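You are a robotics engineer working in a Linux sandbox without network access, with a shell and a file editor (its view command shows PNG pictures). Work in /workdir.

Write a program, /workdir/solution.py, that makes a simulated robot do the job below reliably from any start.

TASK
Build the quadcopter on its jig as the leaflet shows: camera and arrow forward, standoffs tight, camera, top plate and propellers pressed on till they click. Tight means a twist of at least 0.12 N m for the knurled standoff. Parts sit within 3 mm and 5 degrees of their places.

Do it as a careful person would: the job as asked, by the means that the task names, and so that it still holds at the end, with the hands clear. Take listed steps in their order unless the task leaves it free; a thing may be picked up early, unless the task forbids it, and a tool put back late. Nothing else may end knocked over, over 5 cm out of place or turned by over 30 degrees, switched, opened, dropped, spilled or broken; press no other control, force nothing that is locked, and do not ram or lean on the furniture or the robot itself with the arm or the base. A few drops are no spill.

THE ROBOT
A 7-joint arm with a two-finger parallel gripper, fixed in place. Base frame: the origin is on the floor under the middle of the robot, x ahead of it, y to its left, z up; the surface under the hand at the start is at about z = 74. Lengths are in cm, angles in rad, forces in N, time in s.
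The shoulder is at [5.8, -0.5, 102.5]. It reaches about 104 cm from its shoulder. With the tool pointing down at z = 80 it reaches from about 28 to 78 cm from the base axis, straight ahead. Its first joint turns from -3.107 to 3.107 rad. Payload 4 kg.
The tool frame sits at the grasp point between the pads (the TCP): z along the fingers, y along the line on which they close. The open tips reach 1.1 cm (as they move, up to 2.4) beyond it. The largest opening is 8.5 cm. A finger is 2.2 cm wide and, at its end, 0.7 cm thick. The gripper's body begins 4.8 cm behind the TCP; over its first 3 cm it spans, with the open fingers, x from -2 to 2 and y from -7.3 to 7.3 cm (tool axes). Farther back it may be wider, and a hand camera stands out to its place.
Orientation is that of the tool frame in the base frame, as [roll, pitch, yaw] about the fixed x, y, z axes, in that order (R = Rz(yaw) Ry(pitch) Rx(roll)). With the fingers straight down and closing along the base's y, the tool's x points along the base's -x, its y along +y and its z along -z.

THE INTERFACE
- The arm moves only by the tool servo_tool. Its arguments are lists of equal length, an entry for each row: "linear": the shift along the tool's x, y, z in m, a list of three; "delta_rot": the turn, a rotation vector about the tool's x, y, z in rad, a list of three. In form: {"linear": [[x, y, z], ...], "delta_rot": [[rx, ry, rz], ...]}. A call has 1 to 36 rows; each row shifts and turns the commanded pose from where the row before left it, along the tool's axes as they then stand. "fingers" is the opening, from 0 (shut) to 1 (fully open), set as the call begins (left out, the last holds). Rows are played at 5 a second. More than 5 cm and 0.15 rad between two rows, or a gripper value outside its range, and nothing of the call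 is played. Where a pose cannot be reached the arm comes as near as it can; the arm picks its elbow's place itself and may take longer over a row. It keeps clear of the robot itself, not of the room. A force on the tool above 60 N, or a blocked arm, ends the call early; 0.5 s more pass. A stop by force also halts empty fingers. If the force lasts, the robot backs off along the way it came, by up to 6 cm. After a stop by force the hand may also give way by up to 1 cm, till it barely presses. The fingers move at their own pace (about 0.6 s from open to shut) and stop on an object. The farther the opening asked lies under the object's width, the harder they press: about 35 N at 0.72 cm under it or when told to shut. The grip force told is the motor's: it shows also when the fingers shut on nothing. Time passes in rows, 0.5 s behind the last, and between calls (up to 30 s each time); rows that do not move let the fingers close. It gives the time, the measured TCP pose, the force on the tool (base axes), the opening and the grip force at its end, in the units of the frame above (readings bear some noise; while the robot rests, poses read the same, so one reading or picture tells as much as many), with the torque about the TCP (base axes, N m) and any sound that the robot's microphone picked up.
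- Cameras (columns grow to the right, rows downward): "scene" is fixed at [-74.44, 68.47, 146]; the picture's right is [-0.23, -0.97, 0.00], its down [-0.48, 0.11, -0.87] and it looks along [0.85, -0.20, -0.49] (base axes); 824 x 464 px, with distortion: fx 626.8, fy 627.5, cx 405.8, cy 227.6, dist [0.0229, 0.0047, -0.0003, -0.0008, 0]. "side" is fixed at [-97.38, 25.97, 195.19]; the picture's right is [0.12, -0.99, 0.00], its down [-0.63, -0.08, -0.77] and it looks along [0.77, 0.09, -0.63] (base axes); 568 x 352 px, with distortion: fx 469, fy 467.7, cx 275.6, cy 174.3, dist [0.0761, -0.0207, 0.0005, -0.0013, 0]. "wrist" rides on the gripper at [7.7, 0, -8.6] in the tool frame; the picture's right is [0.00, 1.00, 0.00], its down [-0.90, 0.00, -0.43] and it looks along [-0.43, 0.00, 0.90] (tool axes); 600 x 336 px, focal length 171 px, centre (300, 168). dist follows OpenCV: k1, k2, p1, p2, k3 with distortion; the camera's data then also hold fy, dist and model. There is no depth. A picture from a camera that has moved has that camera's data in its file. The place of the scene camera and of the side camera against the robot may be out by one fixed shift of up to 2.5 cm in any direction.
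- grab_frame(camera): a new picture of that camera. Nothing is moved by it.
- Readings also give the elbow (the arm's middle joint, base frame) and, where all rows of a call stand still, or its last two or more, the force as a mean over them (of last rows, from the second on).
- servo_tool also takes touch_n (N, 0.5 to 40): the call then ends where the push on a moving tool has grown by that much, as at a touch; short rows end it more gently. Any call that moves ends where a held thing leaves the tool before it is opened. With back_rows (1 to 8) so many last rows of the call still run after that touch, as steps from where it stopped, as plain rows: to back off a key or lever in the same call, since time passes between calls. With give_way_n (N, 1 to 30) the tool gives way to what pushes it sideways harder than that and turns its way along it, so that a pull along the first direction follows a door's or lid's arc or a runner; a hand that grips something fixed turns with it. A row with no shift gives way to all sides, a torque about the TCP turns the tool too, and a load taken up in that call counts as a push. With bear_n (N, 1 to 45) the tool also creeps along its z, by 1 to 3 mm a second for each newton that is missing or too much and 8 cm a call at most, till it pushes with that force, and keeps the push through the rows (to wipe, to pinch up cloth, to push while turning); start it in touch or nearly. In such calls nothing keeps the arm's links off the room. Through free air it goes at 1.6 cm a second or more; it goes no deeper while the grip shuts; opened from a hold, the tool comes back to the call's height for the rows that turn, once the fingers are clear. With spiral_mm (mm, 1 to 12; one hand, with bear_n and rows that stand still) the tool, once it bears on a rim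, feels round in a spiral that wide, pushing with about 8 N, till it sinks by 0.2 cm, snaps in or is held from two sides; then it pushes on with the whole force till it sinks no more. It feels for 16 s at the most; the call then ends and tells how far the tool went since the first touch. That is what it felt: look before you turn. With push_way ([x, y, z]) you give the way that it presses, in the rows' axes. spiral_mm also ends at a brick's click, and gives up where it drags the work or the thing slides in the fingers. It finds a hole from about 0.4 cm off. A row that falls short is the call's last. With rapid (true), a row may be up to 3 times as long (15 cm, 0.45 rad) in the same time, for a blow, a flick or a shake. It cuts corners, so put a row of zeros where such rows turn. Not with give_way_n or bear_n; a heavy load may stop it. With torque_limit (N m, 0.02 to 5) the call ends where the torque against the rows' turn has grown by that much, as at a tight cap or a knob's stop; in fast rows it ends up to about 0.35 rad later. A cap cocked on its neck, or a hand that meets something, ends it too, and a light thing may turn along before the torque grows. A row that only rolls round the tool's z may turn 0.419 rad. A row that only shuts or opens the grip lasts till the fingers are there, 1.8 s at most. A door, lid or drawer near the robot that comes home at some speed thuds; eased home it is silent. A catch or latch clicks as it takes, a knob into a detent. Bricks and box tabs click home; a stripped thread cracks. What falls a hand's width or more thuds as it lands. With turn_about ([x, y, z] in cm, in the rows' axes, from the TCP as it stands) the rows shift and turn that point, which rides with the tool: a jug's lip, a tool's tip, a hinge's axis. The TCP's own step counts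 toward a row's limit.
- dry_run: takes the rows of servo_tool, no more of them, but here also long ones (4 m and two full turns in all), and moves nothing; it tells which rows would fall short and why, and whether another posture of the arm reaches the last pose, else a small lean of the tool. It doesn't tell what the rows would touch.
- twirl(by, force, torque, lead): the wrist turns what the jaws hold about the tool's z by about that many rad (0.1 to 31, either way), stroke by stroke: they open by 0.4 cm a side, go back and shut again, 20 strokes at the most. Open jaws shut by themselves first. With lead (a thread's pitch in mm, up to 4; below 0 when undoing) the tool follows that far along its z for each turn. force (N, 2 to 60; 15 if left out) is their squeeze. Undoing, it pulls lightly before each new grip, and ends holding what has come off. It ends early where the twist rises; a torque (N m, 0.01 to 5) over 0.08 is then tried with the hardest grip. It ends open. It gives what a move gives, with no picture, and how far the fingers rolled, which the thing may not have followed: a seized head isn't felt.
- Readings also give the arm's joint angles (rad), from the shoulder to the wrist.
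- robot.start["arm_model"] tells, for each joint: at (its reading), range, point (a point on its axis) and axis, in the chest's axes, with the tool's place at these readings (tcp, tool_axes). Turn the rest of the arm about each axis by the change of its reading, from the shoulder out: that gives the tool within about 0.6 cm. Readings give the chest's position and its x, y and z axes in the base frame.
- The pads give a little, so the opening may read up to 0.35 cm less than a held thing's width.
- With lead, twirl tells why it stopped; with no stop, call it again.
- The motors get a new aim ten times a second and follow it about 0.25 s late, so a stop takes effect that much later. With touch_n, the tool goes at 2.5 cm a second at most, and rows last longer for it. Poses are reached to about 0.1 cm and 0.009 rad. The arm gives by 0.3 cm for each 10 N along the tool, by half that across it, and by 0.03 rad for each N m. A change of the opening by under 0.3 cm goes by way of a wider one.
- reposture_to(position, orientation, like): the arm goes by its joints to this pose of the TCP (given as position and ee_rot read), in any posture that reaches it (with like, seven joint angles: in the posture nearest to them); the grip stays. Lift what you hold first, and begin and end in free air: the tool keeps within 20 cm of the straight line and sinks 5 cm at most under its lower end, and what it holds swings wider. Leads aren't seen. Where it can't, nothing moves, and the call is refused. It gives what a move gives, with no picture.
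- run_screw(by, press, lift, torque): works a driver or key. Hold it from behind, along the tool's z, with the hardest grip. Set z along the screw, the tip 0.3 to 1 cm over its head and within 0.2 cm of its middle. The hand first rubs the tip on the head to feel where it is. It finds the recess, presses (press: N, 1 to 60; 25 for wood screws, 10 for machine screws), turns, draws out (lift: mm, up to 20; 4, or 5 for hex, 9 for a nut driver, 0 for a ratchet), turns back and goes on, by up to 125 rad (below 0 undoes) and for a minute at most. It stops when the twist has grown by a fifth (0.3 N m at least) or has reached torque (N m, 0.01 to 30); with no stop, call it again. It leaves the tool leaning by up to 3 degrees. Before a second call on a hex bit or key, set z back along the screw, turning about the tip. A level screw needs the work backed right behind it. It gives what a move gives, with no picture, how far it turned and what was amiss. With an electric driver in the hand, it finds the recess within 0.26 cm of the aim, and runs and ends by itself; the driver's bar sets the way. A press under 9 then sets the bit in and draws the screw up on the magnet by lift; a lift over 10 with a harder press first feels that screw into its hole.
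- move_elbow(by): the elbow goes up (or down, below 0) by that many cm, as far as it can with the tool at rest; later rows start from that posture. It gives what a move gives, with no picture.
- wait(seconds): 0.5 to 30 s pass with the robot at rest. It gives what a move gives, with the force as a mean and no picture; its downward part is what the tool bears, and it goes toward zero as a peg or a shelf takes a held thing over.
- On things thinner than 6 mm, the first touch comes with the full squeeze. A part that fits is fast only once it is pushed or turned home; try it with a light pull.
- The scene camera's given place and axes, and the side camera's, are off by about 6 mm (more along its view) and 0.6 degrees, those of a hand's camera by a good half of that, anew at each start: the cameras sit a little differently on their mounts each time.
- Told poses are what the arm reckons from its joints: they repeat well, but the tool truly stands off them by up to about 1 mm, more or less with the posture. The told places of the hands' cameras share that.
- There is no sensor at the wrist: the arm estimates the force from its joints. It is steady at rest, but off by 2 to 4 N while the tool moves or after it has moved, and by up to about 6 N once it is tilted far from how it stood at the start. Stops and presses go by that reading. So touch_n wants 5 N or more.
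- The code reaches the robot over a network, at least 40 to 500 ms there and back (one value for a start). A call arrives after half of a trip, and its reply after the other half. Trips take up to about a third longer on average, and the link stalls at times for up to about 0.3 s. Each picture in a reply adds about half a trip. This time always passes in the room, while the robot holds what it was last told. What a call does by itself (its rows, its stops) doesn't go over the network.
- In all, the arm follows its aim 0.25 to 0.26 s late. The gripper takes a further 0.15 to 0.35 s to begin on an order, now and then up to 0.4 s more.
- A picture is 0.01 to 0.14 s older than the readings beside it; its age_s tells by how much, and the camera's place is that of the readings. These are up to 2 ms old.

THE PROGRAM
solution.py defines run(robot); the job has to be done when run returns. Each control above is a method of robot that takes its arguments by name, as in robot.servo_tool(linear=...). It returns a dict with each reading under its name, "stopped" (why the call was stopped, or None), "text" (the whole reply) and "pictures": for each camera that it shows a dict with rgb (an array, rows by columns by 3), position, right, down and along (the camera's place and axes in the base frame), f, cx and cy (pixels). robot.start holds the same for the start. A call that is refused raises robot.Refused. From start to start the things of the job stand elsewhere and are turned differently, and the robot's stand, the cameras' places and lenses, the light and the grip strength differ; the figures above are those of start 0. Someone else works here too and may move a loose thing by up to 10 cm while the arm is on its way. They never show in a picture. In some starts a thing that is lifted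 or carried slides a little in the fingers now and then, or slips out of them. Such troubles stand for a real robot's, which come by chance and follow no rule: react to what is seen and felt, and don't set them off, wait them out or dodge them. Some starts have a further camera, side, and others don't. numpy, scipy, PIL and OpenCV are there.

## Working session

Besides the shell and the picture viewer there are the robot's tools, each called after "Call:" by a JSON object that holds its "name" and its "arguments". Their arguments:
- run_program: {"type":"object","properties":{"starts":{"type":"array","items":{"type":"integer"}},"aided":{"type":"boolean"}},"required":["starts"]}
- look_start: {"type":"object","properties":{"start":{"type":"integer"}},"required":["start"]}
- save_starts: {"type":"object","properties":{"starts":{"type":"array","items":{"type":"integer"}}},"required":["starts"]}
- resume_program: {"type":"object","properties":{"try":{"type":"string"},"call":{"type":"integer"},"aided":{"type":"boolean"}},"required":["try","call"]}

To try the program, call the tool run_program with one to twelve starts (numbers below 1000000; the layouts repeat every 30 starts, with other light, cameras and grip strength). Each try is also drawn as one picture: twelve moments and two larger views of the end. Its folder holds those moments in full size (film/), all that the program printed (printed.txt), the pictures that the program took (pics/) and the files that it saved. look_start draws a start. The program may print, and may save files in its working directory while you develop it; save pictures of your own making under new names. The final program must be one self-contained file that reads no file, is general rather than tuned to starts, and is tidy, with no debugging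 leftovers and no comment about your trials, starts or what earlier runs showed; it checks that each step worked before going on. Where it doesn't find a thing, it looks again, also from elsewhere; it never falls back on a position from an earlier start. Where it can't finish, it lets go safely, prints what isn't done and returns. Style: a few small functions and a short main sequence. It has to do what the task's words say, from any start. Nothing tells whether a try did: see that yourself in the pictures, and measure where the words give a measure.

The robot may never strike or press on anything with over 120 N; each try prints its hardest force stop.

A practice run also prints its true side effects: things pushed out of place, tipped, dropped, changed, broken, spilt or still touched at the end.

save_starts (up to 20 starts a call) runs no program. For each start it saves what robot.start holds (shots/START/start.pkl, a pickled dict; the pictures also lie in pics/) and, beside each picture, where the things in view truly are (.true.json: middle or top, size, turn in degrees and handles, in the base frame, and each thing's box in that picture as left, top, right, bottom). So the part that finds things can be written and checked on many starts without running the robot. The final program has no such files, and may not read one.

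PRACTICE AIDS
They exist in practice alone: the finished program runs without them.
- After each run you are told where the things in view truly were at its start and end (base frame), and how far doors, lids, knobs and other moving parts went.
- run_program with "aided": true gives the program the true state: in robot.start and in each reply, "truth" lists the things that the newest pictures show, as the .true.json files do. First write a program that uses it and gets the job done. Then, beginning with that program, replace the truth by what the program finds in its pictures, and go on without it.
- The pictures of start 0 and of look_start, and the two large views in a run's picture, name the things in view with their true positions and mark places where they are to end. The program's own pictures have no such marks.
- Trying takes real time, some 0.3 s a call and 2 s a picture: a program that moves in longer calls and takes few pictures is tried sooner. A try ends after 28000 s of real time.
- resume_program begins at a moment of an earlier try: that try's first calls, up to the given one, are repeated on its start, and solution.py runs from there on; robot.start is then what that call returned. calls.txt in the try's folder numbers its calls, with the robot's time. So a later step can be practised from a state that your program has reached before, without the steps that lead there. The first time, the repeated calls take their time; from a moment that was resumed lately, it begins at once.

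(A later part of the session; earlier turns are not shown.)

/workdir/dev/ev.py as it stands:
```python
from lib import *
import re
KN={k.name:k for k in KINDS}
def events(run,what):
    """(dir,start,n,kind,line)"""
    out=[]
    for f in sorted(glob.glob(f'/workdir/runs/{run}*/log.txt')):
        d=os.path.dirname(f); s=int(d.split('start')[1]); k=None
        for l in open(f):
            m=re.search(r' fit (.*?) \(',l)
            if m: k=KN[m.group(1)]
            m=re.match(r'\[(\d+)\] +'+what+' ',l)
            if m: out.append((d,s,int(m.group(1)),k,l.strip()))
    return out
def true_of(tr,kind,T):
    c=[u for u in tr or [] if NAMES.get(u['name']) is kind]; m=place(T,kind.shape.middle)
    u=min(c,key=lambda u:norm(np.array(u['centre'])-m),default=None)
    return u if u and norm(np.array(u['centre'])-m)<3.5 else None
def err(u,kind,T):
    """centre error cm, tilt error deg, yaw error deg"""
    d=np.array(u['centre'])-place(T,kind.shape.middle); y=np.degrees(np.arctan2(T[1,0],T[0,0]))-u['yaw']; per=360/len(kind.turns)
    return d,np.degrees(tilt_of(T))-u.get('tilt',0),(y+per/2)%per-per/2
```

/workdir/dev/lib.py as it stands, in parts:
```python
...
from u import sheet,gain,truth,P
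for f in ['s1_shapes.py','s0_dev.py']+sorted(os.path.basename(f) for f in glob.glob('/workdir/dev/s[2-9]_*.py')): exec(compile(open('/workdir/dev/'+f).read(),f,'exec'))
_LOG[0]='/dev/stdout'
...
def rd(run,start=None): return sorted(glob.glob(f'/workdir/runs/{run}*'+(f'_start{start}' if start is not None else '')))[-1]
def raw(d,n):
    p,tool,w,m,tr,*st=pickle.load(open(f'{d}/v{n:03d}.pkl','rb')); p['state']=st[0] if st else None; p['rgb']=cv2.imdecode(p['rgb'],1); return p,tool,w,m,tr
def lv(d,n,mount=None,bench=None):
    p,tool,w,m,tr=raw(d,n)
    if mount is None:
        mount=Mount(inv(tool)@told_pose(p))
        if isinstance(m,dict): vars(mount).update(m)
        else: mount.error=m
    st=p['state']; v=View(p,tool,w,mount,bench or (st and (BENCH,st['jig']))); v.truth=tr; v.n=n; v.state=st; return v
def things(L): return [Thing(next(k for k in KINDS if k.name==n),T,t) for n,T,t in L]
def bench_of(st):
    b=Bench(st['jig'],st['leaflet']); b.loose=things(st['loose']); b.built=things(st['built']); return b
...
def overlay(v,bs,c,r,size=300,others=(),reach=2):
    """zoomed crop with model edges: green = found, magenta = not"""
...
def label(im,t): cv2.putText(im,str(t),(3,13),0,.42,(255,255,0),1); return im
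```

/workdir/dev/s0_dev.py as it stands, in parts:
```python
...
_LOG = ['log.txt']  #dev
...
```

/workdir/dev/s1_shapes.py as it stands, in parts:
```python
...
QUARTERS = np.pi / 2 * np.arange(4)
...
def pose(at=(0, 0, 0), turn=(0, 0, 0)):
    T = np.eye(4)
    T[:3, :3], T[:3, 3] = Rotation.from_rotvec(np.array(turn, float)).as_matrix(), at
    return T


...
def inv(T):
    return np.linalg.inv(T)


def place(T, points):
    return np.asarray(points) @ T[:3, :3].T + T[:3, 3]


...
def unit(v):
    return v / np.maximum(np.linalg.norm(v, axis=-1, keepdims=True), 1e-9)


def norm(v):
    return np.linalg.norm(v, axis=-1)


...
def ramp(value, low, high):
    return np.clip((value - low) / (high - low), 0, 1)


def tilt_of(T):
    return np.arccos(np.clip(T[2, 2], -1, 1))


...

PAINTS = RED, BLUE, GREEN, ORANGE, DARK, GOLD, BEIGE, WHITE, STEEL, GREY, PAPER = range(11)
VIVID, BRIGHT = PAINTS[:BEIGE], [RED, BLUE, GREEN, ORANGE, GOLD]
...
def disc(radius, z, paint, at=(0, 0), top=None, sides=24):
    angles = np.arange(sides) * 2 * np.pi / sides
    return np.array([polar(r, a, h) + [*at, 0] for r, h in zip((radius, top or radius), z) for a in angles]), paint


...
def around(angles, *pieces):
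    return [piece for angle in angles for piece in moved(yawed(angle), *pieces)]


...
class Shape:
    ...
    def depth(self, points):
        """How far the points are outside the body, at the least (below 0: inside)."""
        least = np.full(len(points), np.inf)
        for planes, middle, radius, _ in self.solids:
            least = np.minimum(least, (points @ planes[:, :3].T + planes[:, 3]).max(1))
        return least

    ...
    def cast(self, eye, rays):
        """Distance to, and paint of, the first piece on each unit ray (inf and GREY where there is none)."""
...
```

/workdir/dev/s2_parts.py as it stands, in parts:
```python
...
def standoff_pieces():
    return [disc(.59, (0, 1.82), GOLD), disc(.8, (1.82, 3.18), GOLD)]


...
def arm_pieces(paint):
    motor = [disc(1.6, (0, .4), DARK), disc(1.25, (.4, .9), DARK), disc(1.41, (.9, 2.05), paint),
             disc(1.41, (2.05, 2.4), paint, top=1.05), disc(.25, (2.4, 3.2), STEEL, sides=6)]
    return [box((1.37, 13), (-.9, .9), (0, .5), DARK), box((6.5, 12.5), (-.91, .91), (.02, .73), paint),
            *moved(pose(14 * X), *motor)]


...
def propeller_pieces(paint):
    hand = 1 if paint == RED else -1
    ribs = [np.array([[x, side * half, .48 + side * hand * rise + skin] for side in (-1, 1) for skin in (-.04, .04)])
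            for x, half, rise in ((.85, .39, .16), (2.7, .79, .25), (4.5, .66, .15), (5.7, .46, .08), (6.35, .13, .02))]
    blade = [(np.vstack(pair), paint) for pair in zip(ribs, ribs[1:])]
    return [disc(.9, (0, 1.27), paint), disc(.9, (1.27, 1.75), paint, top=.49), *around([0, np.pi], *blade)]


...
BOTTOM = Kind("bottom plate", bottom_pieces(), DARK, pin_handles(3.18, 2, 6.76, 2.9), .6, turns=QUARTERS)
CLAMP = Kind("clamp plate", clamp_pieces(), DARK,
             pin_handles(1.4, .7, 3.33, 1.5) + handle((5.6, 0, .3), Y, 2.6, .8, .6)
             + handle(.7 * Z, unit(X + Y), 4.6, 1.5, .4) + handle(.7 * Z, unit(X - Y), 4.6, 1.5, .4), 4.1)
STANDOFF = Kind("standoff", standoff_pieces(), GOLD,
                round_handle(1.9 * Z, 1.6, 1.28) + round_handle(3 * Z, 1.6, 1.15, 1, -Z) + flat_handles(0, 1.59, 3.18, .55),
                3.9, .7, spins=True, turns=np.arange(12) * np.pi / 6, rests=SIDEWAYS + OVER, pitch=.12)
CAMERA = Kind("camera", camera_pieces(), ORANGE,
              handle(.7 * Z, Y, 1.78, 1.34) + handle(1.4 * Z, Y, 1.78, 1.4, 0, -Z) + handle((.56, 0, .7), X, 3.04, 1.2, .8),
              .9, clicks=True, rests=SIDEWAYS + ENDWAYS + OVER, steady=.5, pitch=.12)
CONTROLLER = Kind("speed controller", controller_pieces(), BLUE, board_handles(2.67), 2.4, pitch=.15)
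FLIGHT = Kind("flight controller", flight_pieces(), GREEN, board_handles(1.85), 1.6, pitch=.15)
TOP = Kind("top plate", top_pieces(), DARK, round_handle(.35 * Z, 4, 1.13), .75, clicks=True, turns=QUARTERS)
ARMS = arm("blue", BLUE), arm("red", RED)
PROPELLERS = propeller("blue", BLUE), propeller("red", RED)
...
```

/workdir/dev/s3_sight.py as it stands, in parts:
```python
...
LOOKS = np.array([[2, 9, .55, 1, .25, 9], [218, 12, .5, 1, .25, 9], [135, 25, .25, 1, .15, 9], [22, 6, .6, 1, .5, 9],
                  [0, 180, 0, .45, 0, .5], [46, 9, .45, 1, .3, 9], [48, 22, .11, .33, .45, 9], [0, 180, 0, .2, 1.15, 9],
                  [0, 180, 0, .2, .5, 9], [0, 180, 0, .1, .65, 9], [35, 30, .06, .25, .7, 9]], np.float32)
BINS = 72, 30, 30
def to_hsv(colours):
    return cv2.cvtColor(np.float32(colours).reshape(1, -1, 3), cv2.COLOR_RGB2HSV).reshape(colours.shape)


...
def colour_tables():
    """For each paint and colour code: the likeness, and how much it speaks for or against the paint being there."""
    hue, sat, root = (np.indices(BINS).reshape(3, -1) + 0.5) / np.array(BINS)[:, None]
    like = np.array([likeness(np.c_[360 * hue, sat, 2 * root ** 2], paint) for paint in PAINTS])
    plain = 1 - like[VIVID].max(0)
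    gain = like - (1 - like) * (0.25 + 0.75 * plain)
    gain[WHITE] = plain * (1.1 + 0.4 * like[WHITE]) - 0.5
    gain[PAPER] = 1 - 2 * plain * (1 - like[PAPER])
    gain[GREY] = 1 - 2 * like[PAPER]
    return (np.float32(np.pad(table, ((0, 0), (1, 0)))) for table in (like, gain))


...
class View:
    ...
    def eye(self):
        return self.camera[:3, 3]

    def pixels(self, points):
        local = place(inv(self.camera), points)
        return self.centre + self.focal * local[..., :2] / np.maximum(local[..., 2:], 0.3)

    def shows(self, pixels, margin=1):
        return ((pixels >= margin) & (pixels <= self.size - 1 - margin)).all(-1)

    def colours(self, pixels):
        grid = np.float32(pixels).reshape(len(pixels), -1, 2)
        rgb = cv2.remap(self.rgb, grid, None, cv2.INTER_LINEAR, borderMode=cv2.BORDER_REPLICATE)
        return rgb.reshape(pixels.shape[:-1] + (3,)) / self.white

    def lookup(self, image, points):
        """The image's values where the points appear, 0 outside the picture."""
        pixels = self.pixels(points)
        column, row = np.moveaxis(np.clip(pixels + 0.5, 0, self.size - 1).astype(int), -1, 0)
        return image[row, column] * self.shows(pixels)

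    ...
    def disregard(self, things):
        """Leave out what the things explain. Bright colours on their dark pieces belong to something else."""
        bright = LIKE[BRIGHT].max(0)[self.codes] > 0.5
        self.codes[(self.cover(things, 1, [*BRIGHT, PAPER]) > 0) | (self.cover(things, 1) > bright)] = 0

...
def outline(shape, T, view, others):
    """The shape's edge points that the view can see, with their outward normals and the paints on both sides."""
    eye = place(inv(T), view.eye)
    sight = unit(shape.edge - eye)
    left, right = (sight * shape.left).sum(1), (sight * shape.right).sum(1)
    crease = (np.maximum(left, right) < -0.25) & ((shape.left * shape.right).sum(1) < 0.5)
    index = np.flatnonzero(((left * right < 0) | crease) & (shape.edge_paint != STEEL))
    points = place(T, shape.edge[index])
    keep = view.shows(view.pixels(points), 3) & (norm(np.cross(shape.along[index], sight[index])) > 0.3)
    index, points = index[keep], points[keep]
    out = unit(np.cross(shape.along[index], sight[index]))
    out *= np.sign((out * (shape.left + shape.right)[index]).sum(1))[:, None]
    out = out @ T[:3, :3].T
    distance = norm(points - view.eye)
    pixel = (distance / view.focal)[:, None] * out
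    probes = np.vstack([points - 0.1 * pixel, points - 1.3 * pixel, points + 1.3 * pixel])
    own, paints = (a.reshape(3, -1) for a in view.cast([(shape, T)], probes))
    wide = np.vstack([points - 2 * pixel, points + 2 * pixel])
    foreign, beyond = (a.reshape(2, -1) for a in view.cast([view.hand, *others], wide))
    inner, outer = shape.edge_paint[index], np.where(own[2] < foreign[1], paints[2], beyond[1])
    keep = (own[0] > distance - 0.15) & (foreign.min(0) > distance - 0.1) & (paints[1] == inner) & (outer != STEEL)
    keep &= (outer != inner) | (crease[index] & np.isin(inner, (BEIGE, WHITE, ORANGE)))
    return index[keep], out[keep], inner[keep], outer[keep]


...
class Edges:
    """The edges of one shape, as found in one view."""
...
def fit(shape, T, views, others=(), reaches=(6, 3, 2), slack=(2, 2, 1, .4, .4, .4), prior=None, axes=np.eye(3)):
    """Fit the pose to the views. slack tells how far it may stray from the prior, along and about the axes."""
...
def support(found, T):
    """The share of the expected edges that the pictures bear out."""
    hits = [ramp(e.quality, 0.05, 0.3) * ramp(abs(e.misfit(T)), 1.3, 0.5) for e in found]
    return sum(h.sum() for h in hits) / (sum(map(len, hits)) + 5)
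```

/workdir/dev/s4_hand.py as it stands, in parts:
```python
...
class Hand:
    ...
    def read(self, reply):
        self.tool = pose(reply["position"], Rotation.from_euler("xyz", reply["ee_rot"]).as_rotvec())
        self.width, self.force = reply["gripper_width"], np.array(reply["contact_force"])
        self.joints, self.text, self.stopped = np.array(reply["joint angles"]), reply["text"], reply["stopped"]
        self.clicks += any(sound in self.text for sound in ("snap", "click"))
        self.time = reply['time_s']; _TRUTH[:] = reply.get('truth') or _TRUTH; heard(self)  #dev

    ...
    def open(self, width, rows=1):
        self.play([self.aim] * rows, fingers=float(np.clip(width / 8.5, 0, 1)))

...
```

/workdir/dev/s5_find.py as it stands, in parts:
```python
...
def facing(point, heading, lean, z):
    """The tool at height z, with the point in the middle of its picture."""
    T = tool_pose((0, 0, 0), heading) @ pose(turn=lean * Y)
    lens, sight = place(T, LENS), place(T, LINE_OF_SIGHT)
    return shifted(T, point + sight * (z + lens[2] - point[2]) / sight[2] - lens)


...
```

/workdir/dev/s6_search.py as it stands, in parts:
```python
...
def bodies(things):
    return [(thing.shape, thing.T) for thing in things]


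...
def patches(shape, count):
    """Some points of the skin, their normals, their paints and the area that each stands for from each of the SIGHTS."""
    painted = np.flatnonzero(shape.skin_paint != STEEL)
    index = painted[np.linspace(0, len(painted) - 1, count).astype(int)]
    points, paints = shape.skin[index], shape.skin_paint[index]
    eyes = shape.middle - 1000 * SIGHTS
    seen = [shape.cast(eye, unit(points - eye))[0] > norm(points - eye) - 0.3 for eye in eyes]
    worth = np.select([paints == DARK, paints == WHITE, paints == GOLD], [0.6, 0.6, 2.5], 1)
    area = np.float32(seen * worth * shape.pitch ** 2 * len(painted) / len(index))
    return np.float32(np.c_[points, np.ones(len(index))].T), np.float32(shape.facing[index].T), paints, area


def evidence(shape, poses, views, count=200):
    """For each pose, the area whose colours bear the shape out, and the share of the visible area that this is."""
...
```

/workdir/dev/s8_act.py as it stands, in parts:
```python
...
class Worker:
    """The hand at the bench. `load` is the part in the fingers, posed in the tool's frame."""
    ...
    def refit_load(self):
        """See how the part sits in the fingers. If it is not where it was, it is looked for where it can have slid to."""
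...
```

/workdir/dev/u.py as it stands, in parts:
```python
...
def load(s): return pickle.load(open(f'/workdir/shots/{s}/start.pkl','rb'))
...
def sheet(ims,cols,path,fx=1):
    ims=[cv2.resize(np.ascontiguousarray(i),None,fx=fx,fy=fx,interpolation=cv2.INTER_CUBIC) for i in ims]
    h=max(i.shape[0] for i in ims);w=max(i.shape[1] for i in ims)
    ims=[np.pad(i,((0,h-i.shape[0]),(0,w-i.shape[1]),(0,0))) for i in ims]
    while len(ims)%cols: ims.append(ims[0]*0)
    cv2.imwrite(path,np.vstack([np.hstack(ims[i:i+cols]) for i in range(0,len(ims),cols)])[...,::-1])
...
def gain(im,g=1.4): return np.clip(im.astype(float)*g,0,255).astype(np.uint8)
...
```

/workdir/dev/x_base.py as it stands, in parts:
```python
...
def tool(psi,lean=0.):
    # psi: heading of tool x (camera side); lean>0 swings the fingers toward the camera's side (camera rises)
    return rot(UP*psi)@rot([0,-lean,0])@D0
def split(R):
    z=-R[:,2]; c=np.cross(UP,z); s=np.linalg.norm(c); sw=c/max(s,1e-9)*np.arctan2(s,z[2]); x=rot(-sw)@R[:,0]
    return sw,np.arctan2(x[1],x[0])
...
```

View /tmp/a.png

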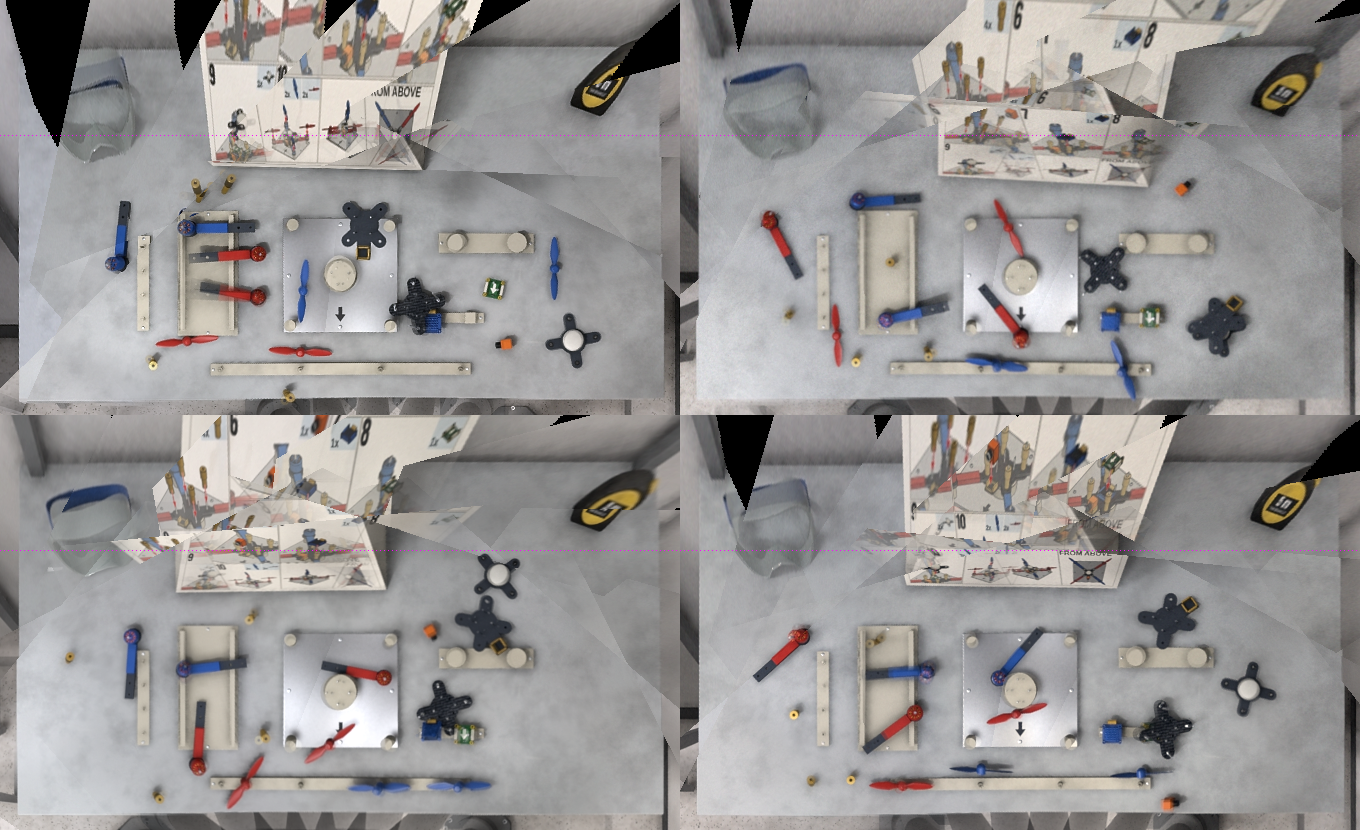

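```bash
cd /workdir/dev; mkdir -p bak14; cp s*_*.py bak14/; python3 - <<'E'
import re
def sub(f,a,b,c=1):
    s=open(f).read(); assert s.count(a)>=1,(f,a); open(f,'w').write(s.replace(a,b) if c==0 else s.replace(a,b,c))
sub('s2_parts.py','return [disc(.59, (0, 1.82), GOLD), disc(.8, (1.82, 3.18), GOLD)]','return [disc(.59, (0, 1.82), GOLD), disc(.8, (1.82, 3.18), GOLD), disc(.28, (-.03, 3.21), STEEL, sides=8)]')
sub('s2_parts.py','disc(1.41, (2.05, 2.4), paint, top=1.05), disc(.25, (2.4, 3.2), STEEL, sides=6)]','disc(1.41, (2.05, 2.4), paint, top=1.05), disc(1, (2.4, 2.43), STEEL, sides=12),\n             disc(.25, (2.4, 3.2), STEEL, sides=6)]')
sub('s2_parts.py','return [disc(.9, (0, 1.27), paint), disc(.9, (1.27, 1.75), paint, top=.49), *around([0, np.pi], *blade)]','hub = [disc(.9, (0, 1.27), paint), disc(.9, (1.27, 1.75), paint, top=.49), disc(.28, (-.025, 0), DARK, sides=16)]\n    return hub + around([0, np.pi], *blade)')
E
cat > tv.py <<'E'
# tournament features
from ev import *
import multiprocessing as mp
def about(p,turns): return [pose(p)@pose(turn=t)@pose(-np.array(p,float)) for t in turns]
CUBE=Rotation.create_group('O').as_rotvec()
VAR={BOTTOM:[np.eye(4)],TOP:[np.eye(4)],CLAMP:about((0,0,0),QUARTERS[:,None]*Z),FLIGHT:about((0,0,0),QUARTERS[:,None]*Z),CONTROLLER:about((0,0,0),QUARTERS[:,None]*Z),
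 CAMERA:about((0,0,1.02),CUBE),STANDOFF:about((0,0,1.59),[0*X,np.pi*X])}
for k in ARMS: VAR[k]=[pose(x*X) for x in (0,-.6,.6,-1.2,1.2)]
for k in PROPELLERS: VAR[k]=about((0,0,.6),QUARTERS[:,None]*X)
def job(e):
    d,s,n,k,l=e; cv2.setNumThreads(1)
    V=[lv(d,m) for m in (n-2,n-1,n)]; b=bench_of(V[2].state); t=min([t for t in b.loose if t.kind is k],key=lambda t:norm(t.middle-V[2].tool[:3,3]))
    others=b.bodies(t); u=true_of(V[2].truth,k,t.T); R=[]
    for v in V: v.disregard(bodies([x for x in b.built+b.loose if x is not t]))
    for S in VAR[k]:
        T,sup=fit(k.shape,t.T@S,V,others,(5,3,2,2),(.5,.5,.5,.2,.2,.2))
        E=[Edges(k.shape,T,v,others,2) for v in V]; a,sh=evidence(k.shape,T[None],V,2000)
        cl=place(T,k.shape.cloud); low=cl[:,2].min()-b.floor
        gapb=min([low]+[shp.depth(place(inv(P),cl)).min() for shp,P in others])
        ok=None
        if u:
            dd,dt,dy=err(u,k,T); 
            if k in (CLAMP,CAMERA,FLIGHT,CONTROLLER): dy=(dy+90+180)%360-180
            ok=bool(norm(dd)<.3 and abs(dt)<15 and (k.spins or u.get('tilt',0)>60 or abs(dy)<15))
        R.append(dict(sup=support(E,T),n=sum(len(e.points) for e in E),area=float(a[0]),share=float(sh[0]),gap=gapb,low=low,ok=ok,T=T,tilt=np.degrees(tilt_of(T))))
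    return s,n,k.name,R
if __name__=='__main__':
    EV=[e for e in events('014','hover') if not (e[1]==0 and e[2]>70) and not(e[1]==7 and 99<e[2]<125)]
    t0=time.time()
    ev=[(d,s,n,k.name,l) for d,s,n,k,l in EV]
    def j2(e): return job((*e[:3],KN[e[3]],e[4]))
    with mp.Pool(2) as p: out=p.map(j2,ev,4)
    pickle.dump(out,open('/tmp/tv.pkl','wb')); print(len(out),time.time()-t0)
E
cat > tv2.py <<'E'
import pickle,collections,numpy as np,sys
out=pickle.load(open('/tmp/tv.pkl','rb')); G=collections.defaultdict(list)
def same(a,b,k): 
    return np.linalg.norm(a['T'][:3,3]-b['T'][:3,3])<.25 and (a['T'][:3,2]@b['T'][:3,2]>.95) and ('prop' in k or 'stand' in k or a['T'][:3,0]@b['T'][:3,0]>.95)
for s,n,k,R in out:
    good=[r for r in R if r['ok']]
    if not good:
        if R[0]['ok'] is False or R[0]['tilt']>60 or R[0]['gap']>.2 or max(r['sup'] for r in R)>R[0]['sup']+.02: print('?',s,n,k,R[0]['ok'],[('t%.0f s%.2f a%.1f c%.2f g%.2f'%(r['tilt'],r['sup'],r['area'],r['share'],r['gap'])) for r in R][:5])
        continue
    g=max(good,key=lambda r:r['sup']); bad=[r for r in R if not r['ok'] and not same(r,g,k)]
    if bad: G[k.split()[-1] if 'contr' not in k else k].append((g['sup']-max(r['sup'] for r in bad),g['share']-max(r['share'] for r in bad),g['area']/max(r['area'] for r in bad),g['sup'],g['gap'],s,n))
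for k,v in G.items():
    v=np.array(v); print(k,len(v),'dsup',np.sort(v[:,0])[:4].round(2),'dshare',np.sort(v[:,1])[:4].round(2),'area',np.sort(v[:,2])[:3].round(2),'sup',np.sort(v[:,3])[:3].round(2),'gap',np.sort(v[:,4])[[0,1,-2,-1]].round(2),v[v[:,0].argmin(),5:])
E
OMP_NUM_THREADS=1 python3 tv.py && python3 tv2.py
```

```text
246 38.71836233139038
? 2 30 blue arm False ['t0 s0.61 a12.9 c0.57 g-0.06', 't1 s0.61 a12.8 c0.57 g-0.05', 't0 s0.60 a12.9 c0.57 g-0.07', 't8 s0.25 a8.3 c0.37 g-0.30', 't1 s0.29 a7.5 c0.33 g-0.11']
? 2 190 red propeller None ['t90 s0.53 a2.6 c0.35 g0.00', 't14 s0.29 a-3.0 c-0.22 g-0.58', 't93 s0.41 a1.3 c0.18 g-1.13', 't162 s0.26 a-3.6 c-0.26 g-0.13']
? 2 216 red propeller None ['t92 s0.63 a3.6 c0.50 g-0.03', 't11 s0.28 a-0.3 c-0.02 g-0.54', 't87 s0.51 a1.9 c0.27 g-0.11', 't163 s0.22 a-0.7 c-0.06 g-0.23']
? 2 221 red propeller None ['t94 s0.60 a3.7 c0.54 g-0.02', 't10 s0.28 a-0.5 c-0.03 g0.02', 't87 s0.50 a2.3 c0.34 g-0.17', 't178 s0.24 a-1.1 c-0.08 g-0.24']
? 2 226 red propeller None ['t88 s0.58 a4.1 c0.54 g-0.01', 't5 s0.30 a-0.4 c-0.03 g0.05', 't90 s0.51 a2.6 c0.34 g-0.07', 't171 s0.24 a-1.0 c-0.06 g-0.17']
? 2 231 red propeller None ['t92 s0.60 a3.9 c0.52 g-0.16', 't8 s0.31 a-1.9 c-0.12 g-0.05', 't88 s0.52 a2.9 c0.38 g-0.34', 't156 s0.29 a-2.3 c-0.15 g-0.18']
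? 2 236 red propeller None ['t93 s0.61 a3.7 c0.48 g-0.06', 't9 s0.31 a-2.4 c-0.15 g0.06', 't89 s0.50 a3.0 c0.38 g-0.35', 't156 s0.30 a-2.5 c-0.17 g-0.08']
? 2 241 red propeller None ['t94 s0.60 a2.9 c0.41 g-0.05', 't11 s0.26 a-2.6 c-0.18 g-0.02', 't87 s0.45 a2.1 c0.31 g-0.52', 't155 s0.27 a-2.9 c-0.21 g-0.09']
? 2 251 red propeller None ['t94 s0.60 a3.4 c0.47 g-0.03', 't16 s0.23 a0.1 c0.01 g-0.55', 't85 s0.51 a1.9 c0.26 g-0.13', 't161 s0.18 a-0.2 c-0.01 g-0.12']
? 2 256 red propeller None ['t3 s0.91 a13.5 c0.88 g0.56', 't99 s0.37 a5.4 c0.73 g0.11', 't177 s0.87 a12.7 c0.85 g-0.07', 't99 s0.32 a5.0 c0.69 g-0.28']
? 2 263 red propeller None ['t2 s0.85 a13.5 c0.88 g0.64', 't107 s0.35 a5.8 c0.67 g0.35', 't179 s0.87 a12.8 c0.85 g-0.09', 't66 s0.35 a8.0 c0.83 g-0.21']
? 2 270 red propeller None ['t1 s0.87 a13.5 c0.89 g0.61', 't97 s0.30 a5.4 c0.68 g-0.04', 't179 s0.88 a13.1 c0.87 g-0.10', 't109 s0.34 a6.8 c0.78 g0.33']
? 2 280 red propeller None ['t1 s0.77 a10.9 c0.70 g0.29', 't65 s0.41 a8.7 c0.71 g-0.15', 't179 s0.79 a10.4 c0.69 g-0.11', 't101 s0.35 a7.2 c0.69 g0.23']
? 2 315 red propeller None ['t88 s0.57 a3.4 c0.44 g-0.11', 't3 s0.31 a-1.9 c-0.12 g-0.04', 't92 s0.44 a1.9 c0.25 g-0.02', 't164 s0.28 a-2.0 c-0.13 g-1.03']
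? 24 141 blue propeller None ['t92 s0.70 a4.6 c0.55 g-0.03', 't154 s0.35 a1.0 c0.09 g-0.09', 't88 s0.52 a3.8 c0.47 g-0.07', 't10 s0.36 a0.8 c0.06 g-0.34']
? 8 35 bottom plate False ['t3 s0.51 a40.8 c0.91 g-0.19']
? 8 142 blue arm None ['t91 s0.19 a1.2 c0.21 g-0.58', 't95 s0.17 a1.0 c0.16 g-0.41', 't94 s0.18 a2.2 c0.32 g-0.48', 't93 s0.14 a0.5 c0.08 g-0.24', 't92 s0.12 a0.5 c0.08 g-0.46']
arm 72 dsup [0.15 0.18 0.18 0.2 ] dshare [0.07 0.08 0.1  0.11] area [0.99 1.14 1.16] sup [0.51 0.58 0.6 ] gap [-0.53 -0.19  0.09  0.09] [ 8. 60.]
propeller 23 dsup [0.08 0.08 0.09 0.09] dshare [-0.02  0.    0.    0.01] area [1.01 1.02 1.02] sup [0.64 0.64 0.66] gap [-0.14 -0.08  0.05  0.09] [ 14. 133.]
plate 11 dsup [0.11 0.13 0.18 0.19] dshare [-0.02  0.2   0.2   0.21] area [1.22 1.31 1.37] sup [0.68 0.68 0.7 ] gap [-0.11 -0.08  0.01  0.05] [ 7. 25.]
standoff 47 dsup [0.17 0.22 0.28 0.29] dshare [0.03 0.04 0.05 0.06] area [0.2  1.12 1.19] sup [0.44 0.78 0.78] gap [-0.17 -0.13  0.12  0.15] [ 26. 149.]
camera 13 dsup [0.04 0.05 0.06 0.06] dshare [-0.05 -0.05 -0.04 -0.04] area [0.98 0.99 0.99] sup [0.82 0.83 0.84] gap [0.   0.01 0.1  0.11] [  2. 140.]
speed controller 8 dsup [0.12 0.13 0.14 0.14] dshare [0.28 0.3  0.3  0.31] area [1.48 1.49 1.56] sup [0.78 0.79 0.79] gap [-0.09  0.01  0.14  0.14] [  7. 163.]
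flight controller 8 dsup [0.09 0.09 0.1  0.1 ] dshare [0.01 0.02 0.03 0.03] area [1.01 1.02 1.03] sup [0.73 0.74 0.74] gap [-0.05 -0.05  0.14  0.15] [ 26. 189.]
```

```bash
cd /workdir/dev; sed -i 's/V=\[lv(d,m) for m in (n-2,n-1,n)\]; b=bench_of(V\[2\].state)\(.*\)$/V=[lv(d,m) for m in (n-2,n-1,n)]; b=bench_of(V[2].state)\1/; s/    for v in V: v.disregard/    V=V[:int(os.environ.get("NV",3))]\n    for v in V: v.disregard/' tv.py; NV=2 OMP_NUM_THREADS=1 python3 tv.py && python3 tv2.py | grep -v '^? 2 2\|^? 2 3\|^? 2 19'
cat > t1.py <<'E'
from ev import *
# colour stats of gold / others on correctly posed parts
import collections
H=collections.defaultdict(list)
for d,s,n,k,l in events('014','hover')[::2]:
    if k not in (STANDOFF,FLIGHT,TOP,BOTTOM,CLAMP): continue
    for m in (n-2,n-1,n):
        v=lv(d,m); st=raw(d,n)[0]['state']; t=min([t for t in things(st['loose']) if t.kind is k],key=lambda t:norm(t.middle-raw(d,n)[1][:3,3]))
        P=place(t.T,t.shape.skin); dist,pt=v.cast([(t.shape,t.T),v.hand],P); f=t.shape.facing@t.T[:3,:3].T
        ok=(dist>norm(P-v.eye)-.05)&((f*unit(v.eye-P)).sum(1)>.25)&v.shows(v.pixels(P))&(v.lookup(v.open,P)>0)
        if not ok.any(): continue
        hsv=to_hsv(v.colours(v.pixels(P[ok])))
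        for paint in set(t.shape.skin_paint[ok]):
            for up in (0,1):
                w=(t.shape.skin_paint[ok]==paint)&((f[ok][:,2]>.8)==up)
                if w.sum()>10: H[k.name,int(paint),up].append(np.median(hsv[w],0))
for key,v in sorted(H.items()):
    v=np.array(v); print(key,len(v),'hue',np.percentile(v[:,0],[2,50,98]).round(0),'sat',np.percentile(v[:,1],[2,15,50,98]).round(2),'br',np.percentile(v[:,2],[2,15,50,85,98]).round(2))
E
python3 t1.py
```

```text
246 32.54448628425598
? 24 141 blue propeller None ['t91 s0.61 a3.7 c0.46 g-0.07', 't162 s0.38 a0.4 c0.02 g-0.35', 't89 s0.45 a2.9 c0.36 g-1.07', 't31 s0.33 a1.2 c0.10 g-0.70']
? 26 149 standoff False ['t15 s0.34 a-2.3 c-0.32 g-0.16', 't166 s0.33 a-2.1 c-0.31 g0.16']
? 6 149 top plate False ['t0 s0.96 a26.1 c0.85 g-0.17']
? 8 92 red arm None ['t6 s0.19 a5.1 c0.55 g-0.95', 't6 s0.20 a4.9 c0.53 g-0.95', 't8 s0.21 a4.9 c0.55 g-0.94', 't10 s0.10 a1.3 c0.11 g-0.95', 't4 s0.12 a4.8 c0.59 g-0.90']
? 8 132 blue propeller None ['t60 s0.33 a4.4 c0.60 g-0.35', 't128 s0.27 a2.6 c0.24 g0.12', 't127 s0.21 a3.1 c0.39 g-0.35', 't27 s0.28 a1.8 c0.15 g-0.03']
? 8 142 blue arm None ['t94 s0.23 a3.7 c0.61 g-1.18', 't92 s0.26 a2.9 c0.62 g-0.35', 't95 s0.20 a3.2 c0.50 g-0.21', 't92 s0.15 a2.7 c0.45 g-0.19', 't94 s0.21 a2.3 c0.29 g-0.23']
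? 9 141 top plate False ['t0 s0.97 a25.5 c0.85 g-0.19']
arm 73 dsup [0.16 0.16 0.19 0.19] dshare [0.01 0.06 0.06 0.08] area [1.03 1.09 1.09] sup [0.53 0.54 0.59] gap [-0.51 -0.3   0.12  0.16] [ 8. 60.]
propeller 23 dsup [0.07 0.08 0.08 0.09] dshare [-0.04 -0.03 -0.    0.  ] area [1.03 1.03 1.03] sup [0.66 0.66 0.67] gap [-0.11 -0.1   0.08  0.1 ] [  7. 209.]
plate 11 dsup [0.12 0.12 0.17 0.18] dshare [-0.03  0.2   0.2   0.2 ] area [1.23 1.31 1.35] sup [0.67 0.69 0.69] gap [-0.2  -0.11  0.05  0.07] [ 4. 78.]
standoff 46 dsup [0.2  0.23 0.24 0.25] dshare [0.04 0.04 0.06 0.06] area [1.16 1.17 1.18] sup [0.76 0.79 0.82] gap [-0.25 -0.2   0.12  0.16] [  6. 109.]
camera 13 dsup [0.02 0.05 0.05 0.06] dshare [-0.05 -0.05 -0.04 -0.04] area [0.97 0.97 0.98] sup [0.78 0.79 0.8 ] gap [-0.02 -0.02  0.12  0.13] [  2. 140.]
speed controller 8 dsup [0.07 0.09 0.1  0.14] dshare [0.26 0.27 0.27 0.29] area [1.44 1.45 1.46] sup [0.72 0.73 0.77] gap [-0.15 -0.03  0.1   0.13] [  4. 114.]
flight controller 8 dsup [0.08 0.08 0.09 0.09] dshare [0.02 0.03 0.03 0.03] area [1.03 1.03 1.03] sup [0.72 0.73 0.74] gap [-0.07 -0.06  0.1   0.18] [ 26. 189.]
('bottom plate', 4, 0) 4 hue [216. 219. 219.] sat [0.06 0.07 0.09 0.14] br [0.26 0.27 0.29 0.36 0.42]
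('bottom plate', 4, 1) 9 hue [217. 219. 221.] sat [0.17 0.17 0.18 0.19] br [0.25 0.26 0.3  0.32 0.34]
('bottom plate', 8, 0) 9 hue [207. 212. 226.] sat [0.04 0.04 0.05 0.05] br [0.6  0.61 0.63 0.69 0.71]
('bottom plate', 8, 1) 9 hue [133. 209. 230.] sat [0.02 0.03 0.03 0.06] br [0.52 0.71 0.83 0.96 1.11]
('clamp plate', 4, 0) 11 hue [ 61. 215. 228.] sat [0.04 0.05 0.06 0.14] br [0.21 0.28 0.33 0.5  0.58]
('clamp plate', 4, 1) 18 hue [217. 219. 223.] sat [0.18 0.19 0.2  0.23] br [0.3  0.33 0.35 0.4  0.44]
('clamp plate', 5, 0) 13 hue [34. 39. 42.] sat [0.52 0.56 0.6  0.68] br [0.16 0.2  0.29 0.36 0.55]
('clamp plate', 5, 1) 18 hue [38. 39. 42.] sat [0.36 0.45 0.48 0.58] br [0.71 0.76 0.82 1.2  1.51]
('clamp plate', 8, 0) 15 hue [215. 219. 223.] sat [0.14 0.16 0.19 0.28] br [0.22 0.26 0.29 0.33 0.39]
('flight controller', 2, 0) 4 hue [130. 133. 135.] sat [0.31 0.32 0.35 0.5 ] br [0.34 0.35 0.38 0.44 0.48]
('flight controller', 2, 1) 6 hue [130. 131. 132.] sat [0.25 0.26 0.37 0.49] br [0.35 0.4  0.51 0.59 0.6 ]
('flight controller', 5, 0) 6 hue [50. 52. 56.] sat [0.42 0.45 0.49 0.56] br [0.43 0.45 0.51 0.59 0.64]
('flight controller', 5, 1) 6 hue [47. 47. 48.] sat [0.54 0.54 0.56 0.65] br [0.76 0.79 0.81 0.85 0.9 ]
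('flight controller', 7, 0) 6 hue [43. 49. 82.] sat [0.11 0.12 0.28 0.54] br [0.61 0.62 0.66 0.67 0.7 ]
('flight controller', 7, 1) 6 hue [37. 40. 44.] sat [0.07 0.08 0.08 0.1 ] br [1.17 1.21 1.27 1.29 1.3 ]
('standoff', 5, 0) 64 hue [37. 40. 44.] sat [0.34 0.37 0.44 0.64] br [0.42 0.45 0.53 0.69 1.05]
('standoff', 5, 1) 75 hue [39. 40. 50.] sat [0.33 0.52 0.56 0.66] br [0.44 0.72 0.93 1.48 1.9 ]
('standoff', 8, 0) 3 hue [40. 43. 45.] sat [0.6  0.6  0.6  0.62] br [0.54 0.65 0.95 1.09 1.14]
('standoff', 8, 1) 69 hue [24. 38. 44.] sat [0.61 0.77 0.87 1.  ] br [0.11 0.21 0.32 0.42 0.8 ]
('top plate', 4, 0) 10 hue [196. 223. 228.] sat [0.03 0.04 0.06 0.08] br [0.27 0.38 0.44 0.55 0.58]
('top plate', 4, 1) 18 hue [217. 219. 224.] sat [0.17 0.17 0.19 0.22] br [0.27 0.29 0.3  0.34 0.35]
('top plate', 7, 0) 9 hue [ 33.  40. 199.] sat [0.02 0.03 0.04 0.05] br [0.44 0.45 0.5  0.54 0.55]
('top plate', 7, 1) 18 hue [ 27.  35. 209.] sat [0.02 0.04 0.05 0.06] br [0.85 0.91 1.14 1.2  1.22]
```

```bash
cd /workdir/dev; cat > ed.py <<'E'
def sub(f,a,b,c=1):
    s=open(f).read(); assert s.count(a)>=1,(f,a); assert c==0 or s.count(a)==1,('many',f,a); open(f,'w').write(s.replace(a,b))
def cut(f,a,b,new):
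    """replace from the start of a up to (not including) b"""
    s=open(f).read(); i=s.index(a); j=s.index(b,i+1) if b else len(s); open(f,'w').write(s[:i]+new+s[j:])
E
python3 - <<'E'
from ed import *
sub('s1_shapes.py','STEEL, GREY, PAPER = range(11)','STEEL, GREY, PAPER, MIXED = range(12)')
sub('s2_parts.py','(-.03, 3.21), STEEL','(-.03, 3.21), MIXED')
sub('s2_parts.py','disc(1, (2.4, 2.43), STEEL','disc(1, (2.4, 2.43), MIXED')
sub('s2_parts.py','disc(.25, (2.4, 3.2), STEEL','disc(.25, (2.4, 3.2), MIXED')
sub('s3_sight.py','[46, 9, .45, 1, .3, 9]','[45, 9, .39, 1, .2, 9]')
sub('s3_sight.py','[0, 180, 0, .2, .5, 9], [0, 180, 0, .1, .65, 9], [35, 30, .06, .25, .7, 9]], np.float32)','[0, 180, 0, .15, .5, .72], [0, 180, 0, .1, .65, 9], [35, 30, .06, .25, .7, 9], [0, 180, 0, 1, 0, 9]],\n                 np.float32)')
sub('s3_sight.py','    gain[WHITE] =','    gain[BRIGHT] = np.maximum(gain[BRIGHT], ramp(2 * root ** 2, 1.3, 1.5) - 1)\n    gain[WHITE] =')
sub('s3_sight.py','(shape.edge_paint != STEEL)','(shape.edge_paint != MIXED)')
sub('s3_sight.py','(outer != STEEL)','(outer != MIXED) & ((outer != STEEL) | (inner == STEEL))')
sub('s6_search.py','np.flatnonzero(shape.skin_paint != STEEL)','np.flatnonzero(~np.isin(shape.skin_paint, (STEEL, MIXED)))')
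sub('tv.py','''    for S in VAR[k]:
        T,sup''','''    k0=k
    for k,S in [(k0,S) for S in VAR[k0]]+([(CLAMP,S) for S in VAR[CLAMP]] if k0 is BOTTOM else [(BOTTOM,np.eye(4))] if k0 is CLAMP else []):
        T,sup''')
sub('tv.py','ok=bool(norm','ok=k is k0 and bool(norm')
sub('tv.py','return s,n,k.name,R','return s,n,k0.name,R')
sub('tv.py',"T=T,tilt","T=T,k=k.name,tilt")
sub('tv2.py',"return np.linalg","return a['k']==b['k'] and np.linalg")
sub('tv2.py',"k.split()[-1] if 'contr' not in k else k","k.split()[-1] if k[:3] in 'blu red' else k")
E
NV=3 OMP_NUM_THREADS=1 python3 tv.py && python3 tv2.py | grep -v '^? 2 2\|^? 2 3\|^? 2 19'
cat > th.py <<'E'
# in-hand benchmark
from ev import *
import multiprocessing as mp, collections
class H: pass
def job(e):
    d,s,n,kn,l=e; cv2.setNumThreads(1); v=lv(d,n); st=v.state
    if not st['load']: return None
    h=H(); h.width=raw(d,n)[2]; h.tool=v.tool; w=Worker(h,bench_of(st)); w.load=things(st['load'])[0]; w.grip_width=st['width']; w.look=lambda:v; k=w.load.kind
    T0=w.load.T; out=[]; _LOG[0]='/dev/null'
    import lib; lib.note=lambda *a: out.append(' '.join(map(str,a)))
    try: w.refit_load()
    except Trouble as t: out.append(str(t))
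    T=v.tool@w.load.T; u=true_of(v.truth,k,T); sup=support([Edges(k.shape,T,v,w.bench.bodies(),2)],T)
    e=None
    if u:
        dd,dt,dy=err(u,k,T); dd=dd-T[:3,2]*(.17 if k is TOP else .06 if k is CAMERA else -.05 if k in PROPELLERS else 0); e=np.r_[v.tool[:3,:3].T@dd*10,dt]
    return s,n,k.name,sup,e,out
if __name__=='__main__':
    ev=[(d,s,n,k.name,l) for run in sys.argv[1:] for d,s,n,k,l in events(run,'held') if not(run=='014' and (s==0 and n>70 or s==8 and n>58))]
    with mp.Pool(2) as p: R=[r for r in p.map(job,ev,4) if r]
    G=collections.defaultdict(list)
    for s,n,k,sup,e,out in R:
        bad=e is not None and (norm(e[:3])>3 or abs(e[3])>6)
        if bad or sup<.5: print(s,n,k,'sup %.2f'%sup,None if e is None else e.round(0),'|'.join(o.strip() for o in out)[:90])
        if e is not None and not bad: G[k.split()[-1] if k[:3] in 'blu red' else k].append(np.r_[e,sup])
    for k,v in G.items(): v=np.array(v); print(k,len(v),'mean',v.mean(0).round(2),'sd',v.std(0).round(2),'minsup',np.sort(v[:,4])[:3].round(2))
E
OMP_NUM_THREADS=1 python3 th.py 014
```

```text
246 53.102375507354736
? 24 141 blue propeller None ['t92 s0.70 a4.6 c0.55 g-0.03', 't154 s0.35 a1.0 c0.09 g-0.09', 't88 s0.52 a3.9 c0.47 g-0.07', 't10 s0.36 a0.8 c0.06 g-0.34']
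? 8 142 blue arm None ['t91 s0.19 a1.2 c0.21 g-0.58', 't95 s0.17 a1.0 c0.16 g-0.41', 't94 s0.18 a2.2 c0.32 g-0.48', 't93 s0.14 a0.5 c0.08 g-0.24', 't92 s0.12 a0.5 c0.08 g-0.46']
arm 72 dsup [0.15 0.18 0.18 0.2 ] dshare [0.07 0.09 0.1  0.11] area [0.99 1.15 1.15] sup [0.51 0.58 0.6 ] gap [-0.53 -0.19  0.09  0.09] [ 8. 60.]
propeller 23 dsup [0.08 0.08 0.09 0.09] dshare [-0.02  0.    0.    0.01] area [1.01 1.02 1.02] sup [0.64 0.64 0.66] gap [-0.14 -0.08  0.05  0.09] [ 14. 133.]
bottom plate 11 dsup [0.02 0.03 0.1  0.1 ] dshare [0.02 0.17 0.19 0.24] area [0.92 0.95 0.99] sup [0.51 0.51 0.58] gap [-0.16 -0.07  0.05  0.09] [ 2. 46.]
clamp plate 11 dsup [0.1  0.11 0.14 0.15] dshare [-0.07 -0.04 -0.03 -0.03] area [1.23 1.31 1.35] sup [0.6  0.61 0.61] gap [-0.1  -0.08  0.02  0.04] [ 4. 78.]
standoff 47 dsup [0.25 0.27 0.3  0.3 ] dshare [0.05 0.07 0.08 0.09] area [-181.32    1.22    1.22] sup [0.57 0.83 0.84] gap [-0.18 -0.14  0.12  0.16] [ 4. 84.]
camera 13 dsup [0.04 0.05 0.06 0.06] dshare [-0.05 -0.05 -0.04 -0.04] area [0.98 0.99 0.99] sup [0.82 0.83 0.84] gap [0.   0.01 0.1  0.11] [  2. 140.]
speed controller 8 dsup [0.12 0.13 0.14 0.14] dshare [0.29 0.31 0.31 0.32] area [1.51 1.51 1.58] sup [0.77 0.78 0.79] gap [-0.09  0.01  0.14  0.14] [  7. 163.]
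flight controller 8 dsup [0.08 0.09 0.1  0.1 ] dshare [0.01 0.02 0.03 0.03] area [1.01 1.02 1.03] sup [0.72 0.73 0.73] gap [-0.05 -0.04  0.14  0.15] [ 26. 189.]multiprocessing.pool.RemoteTraceback: 
"""
Traceback (most recent call last):
  File "/workdir/dev/th.py", line 9, in job
    T0=w.load.T; out=[]; _LOG[0]='/dev/null'
                         ^^^^
NameError: name '_LOG' is not defined
"""

The above exception was the direct cause of the following exception:

Traceback (most recent call last):
  File "/workdir/dev/th.py", line 20, in <module>
    with mp.Pool(2) as p: R=[r for r in p.map(job,ev,4) if r]
                                        ~~~~~^^^^^^^^^^
NameError: name '_LOG' is not defined
```

```bash
cd /workdir/dev; sed -i 's/T0=w.load.T; out=\[\]; _LOG\[0\]=.*/T0=w.load.T; out=[]/' th.py; OMP_NUM_THREADS=1 python3 th.py 014; cat > t1.py <<'E'
from ev import *
L=[]
for s,n,h in ((2,45,46),(2,46,46),(19,33,33),(19,34,34),(8,34,35),(14,34,35)):
    d=rd('014',s); v=lv(d,n); b=bench_of(lv(d,h).state); t=[t for t in b.loose if t.kind is BOTTOM][0]
    T=fit(t.shape,t.T,[lv(d,m) for m in ((h-2,h-1,h) if s!=19 else (33,34))],b.bodies(t))[0]
    L+=[label(overlay(v,[(t.shape,T)],t.middle,8,440,b.bodies(t)),(s,n))]
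sheet(L,3,'/tmp/a.png',1)
E
python3 t1.py
```

```text
14 54 blue arm sup 0.54 [ 3. -0. -4. -1.] wide 0.42 0.51|held [-4.2 0.1 4.2 -1.5 -1.9 -0.3] sup 0.64 w 0.84
14 55 blue arm sup 0.80 [ 4.  0. -4. -2.] held [0.4 0.1 -0.1 0.5 -0.1 0.3] sup 0.80 w 0.84
2 73 red arm sup 0.84 [-3.  0.  2. -2.] held [0.6 0.0 -0.4 0.8 -1.5 0.2] sup 0.84 w 2.75
2 141 camera sup 0.66 [ -2.  -1.   2. -89.] held [1.4 0.6 -0.9 0.1 -0.9 1.4] sup 0.66 w 3.07
2 142 camera sup 0.72 [ -4.   0.   5. -86.] held [1.5 -0.1 0.6 1.1 0.9 0.1] sup 0.73 w 3.07
2 143 camera sup 0.81 [ -4.   0.   5. -88.] held [-0.0 -0.1 0.1 0.8 -0.2 0.3] sup 0.81 w 3.07
2 144 camera sup 0.80 [ -4.  -1.   4. -88.] held [-0.0 -0.1 0.0 0.4 0.1 0.3] sup 0.75 w 3.07
2 167 flight controller sup 0.43 [-1.  1.  0.  2.] wide 0.40 0.41|held [-0.3 -0.1 -0.6 0.3 2.1 0.3] sup 0.43 w 3.68
2 168 flight controller sup 0.44 [ 0. -1.  1. -1.] wide 0.46 0.48|held [0.3 -0.0 -0.0 0.2 -1.0 0.0] sup 0.47 w 3.68
2 204 blue propeller sup 0.26 None wide 0.20 0.22|held [-1.2 0.1 -0.9 -0.3 -5.6 2.4] sup 0.25 w 1.71
2 205 blue propeller sup 0.12 None wide 0.08 0.14|held [-0.0 -1.0 0.3 0.1 -1.8 0.4] sup 0.11 w 1.71|the part is not seen in t
24 26 blue arm sup 0.69 [-6.  1.  0.  5.] held [-1.5 -0.9 -0.8 0.7 -2.5 0.1] sup 0.68 w 1.89
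24 27 blue arm sup 0.73 [-4.  1.  2. -4.] held [-1.6 0.2 -0.9 1.1 -0.0 0.1] sup 0.74 w 1.89
26 73 red arm sup 0.78 [ 1.  0. -3.  2.] held [-0.2 -0.0 1.5 -0.6 -2.4 0.1] sup 0.78 w 1.85
26 150 standoff sup 0.74 [-3. -0. -1. 14.] wide 0.37 0.66|held [3.1 -0.2 1.6 -0.2 13.5 -0.4] sup 0.75 w 1.55
26 151 standoff sup 0.75 [  0.  -0.  -4. -12.] held [-0.1 -0.1 0.2 -0.1 -0.4 -0.0] sup 0.74 w 1.55
26 190 flight controller sup 0.41 [ 0.  0. -1.  1.] wide 0.39 0.41|held [-0.3 0.6 -0.0 0.4 0.8 0.2] sup 0.41 w 3.67
26 191 flight controller sup 0.48 [-0.  0. -1. -1.] wide 0.46 0.47|held [0.1 0.1 -0.1 -0.2 0.3 -0.0] sup 0.46 w 3.67
8 32 red propeller sup 0.03 None wide 0.06 0.06|held [-0.7 0.1 0.0 -0.1 -1.6 0.2] sup 0.08 w 1.77|the part is not seen in t
8 49 blue arm sup 0.77 [ 0.  2. -1.  7.] wide 0.48 0.60|held [-6.6 -0.5 -0.2 0.7 -4.4 0.0] sup 0.77 w 1.95
9 100 standoff sup 0.46 [ 2. -0. -1.  6.] wide 0.39 0.68|held [-2.9 0.5 1.0 0.7 -6.9 0.7] sup 0.76 w 1.56
9 101 standoff sup 0.84 [  7.   0.  -3. -14.] held [0.5 0.1 -0.7 0.1 -0.8 0.1] sup 0.84 w 1.56
arm 113 mean [-0.07 -0.01 -0.21  0.21  0.86] sd [0.77 0.5  0.61 1.09 0.06] minsup [0.64 0.66 0.71]
propeller 47 mean [ 0.07 -0.05 -0.5   0.33  0.83] sd [0.84 0.54 0.91 1.12 0.1 ] minsup [0.51 0.55 0.64]
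bottom plate 22 mean [ 0.2   0.09 -0.54  0.17  0.69] sd [0.7  0.64 0.6  0.38 0.05] minsup [0.58 0.59 0.63]
clamp plate 22 mean [ 0.29  0.08 -0.52  0.15  0.76] sd [0.49 0.59 0.3  0.36 0.11] minsup [0.6  0.62 0.63]
standoff 91 mean [ 0.3  -0.   -0.51  0.28  0.8 ] sd [0.53 0.59 0.5  0.57 0.07] minsup [0.57 0.57 0.59]
camera 27 mean [-0.04  0.28  0.55  0.3   0.77] sd [0.68 0.64 0.66 1.73 0.07] minsup [0.61 0.66 0.68]
speed controller 16 mean [ 0.11 -0.09 -0.17  0.07  0.79] sd [0.66 0.44 0.8  0.5  0.06] minsup [0.64 0.71 0.74]
flight controller 16 mean [-0.06  0.06 -0.13  0.27  0.59] sd [0.43 0.48 0.47 0.86 0.1 ] minsup [0.41 0.43 0.44]
top plate 16 mean [ 0.38 -0.1  -0.11  0.19  0.67] sd [0.53 0.39 0.5  0.49 0.09] minsup [0.52 0.55 0.57]
```

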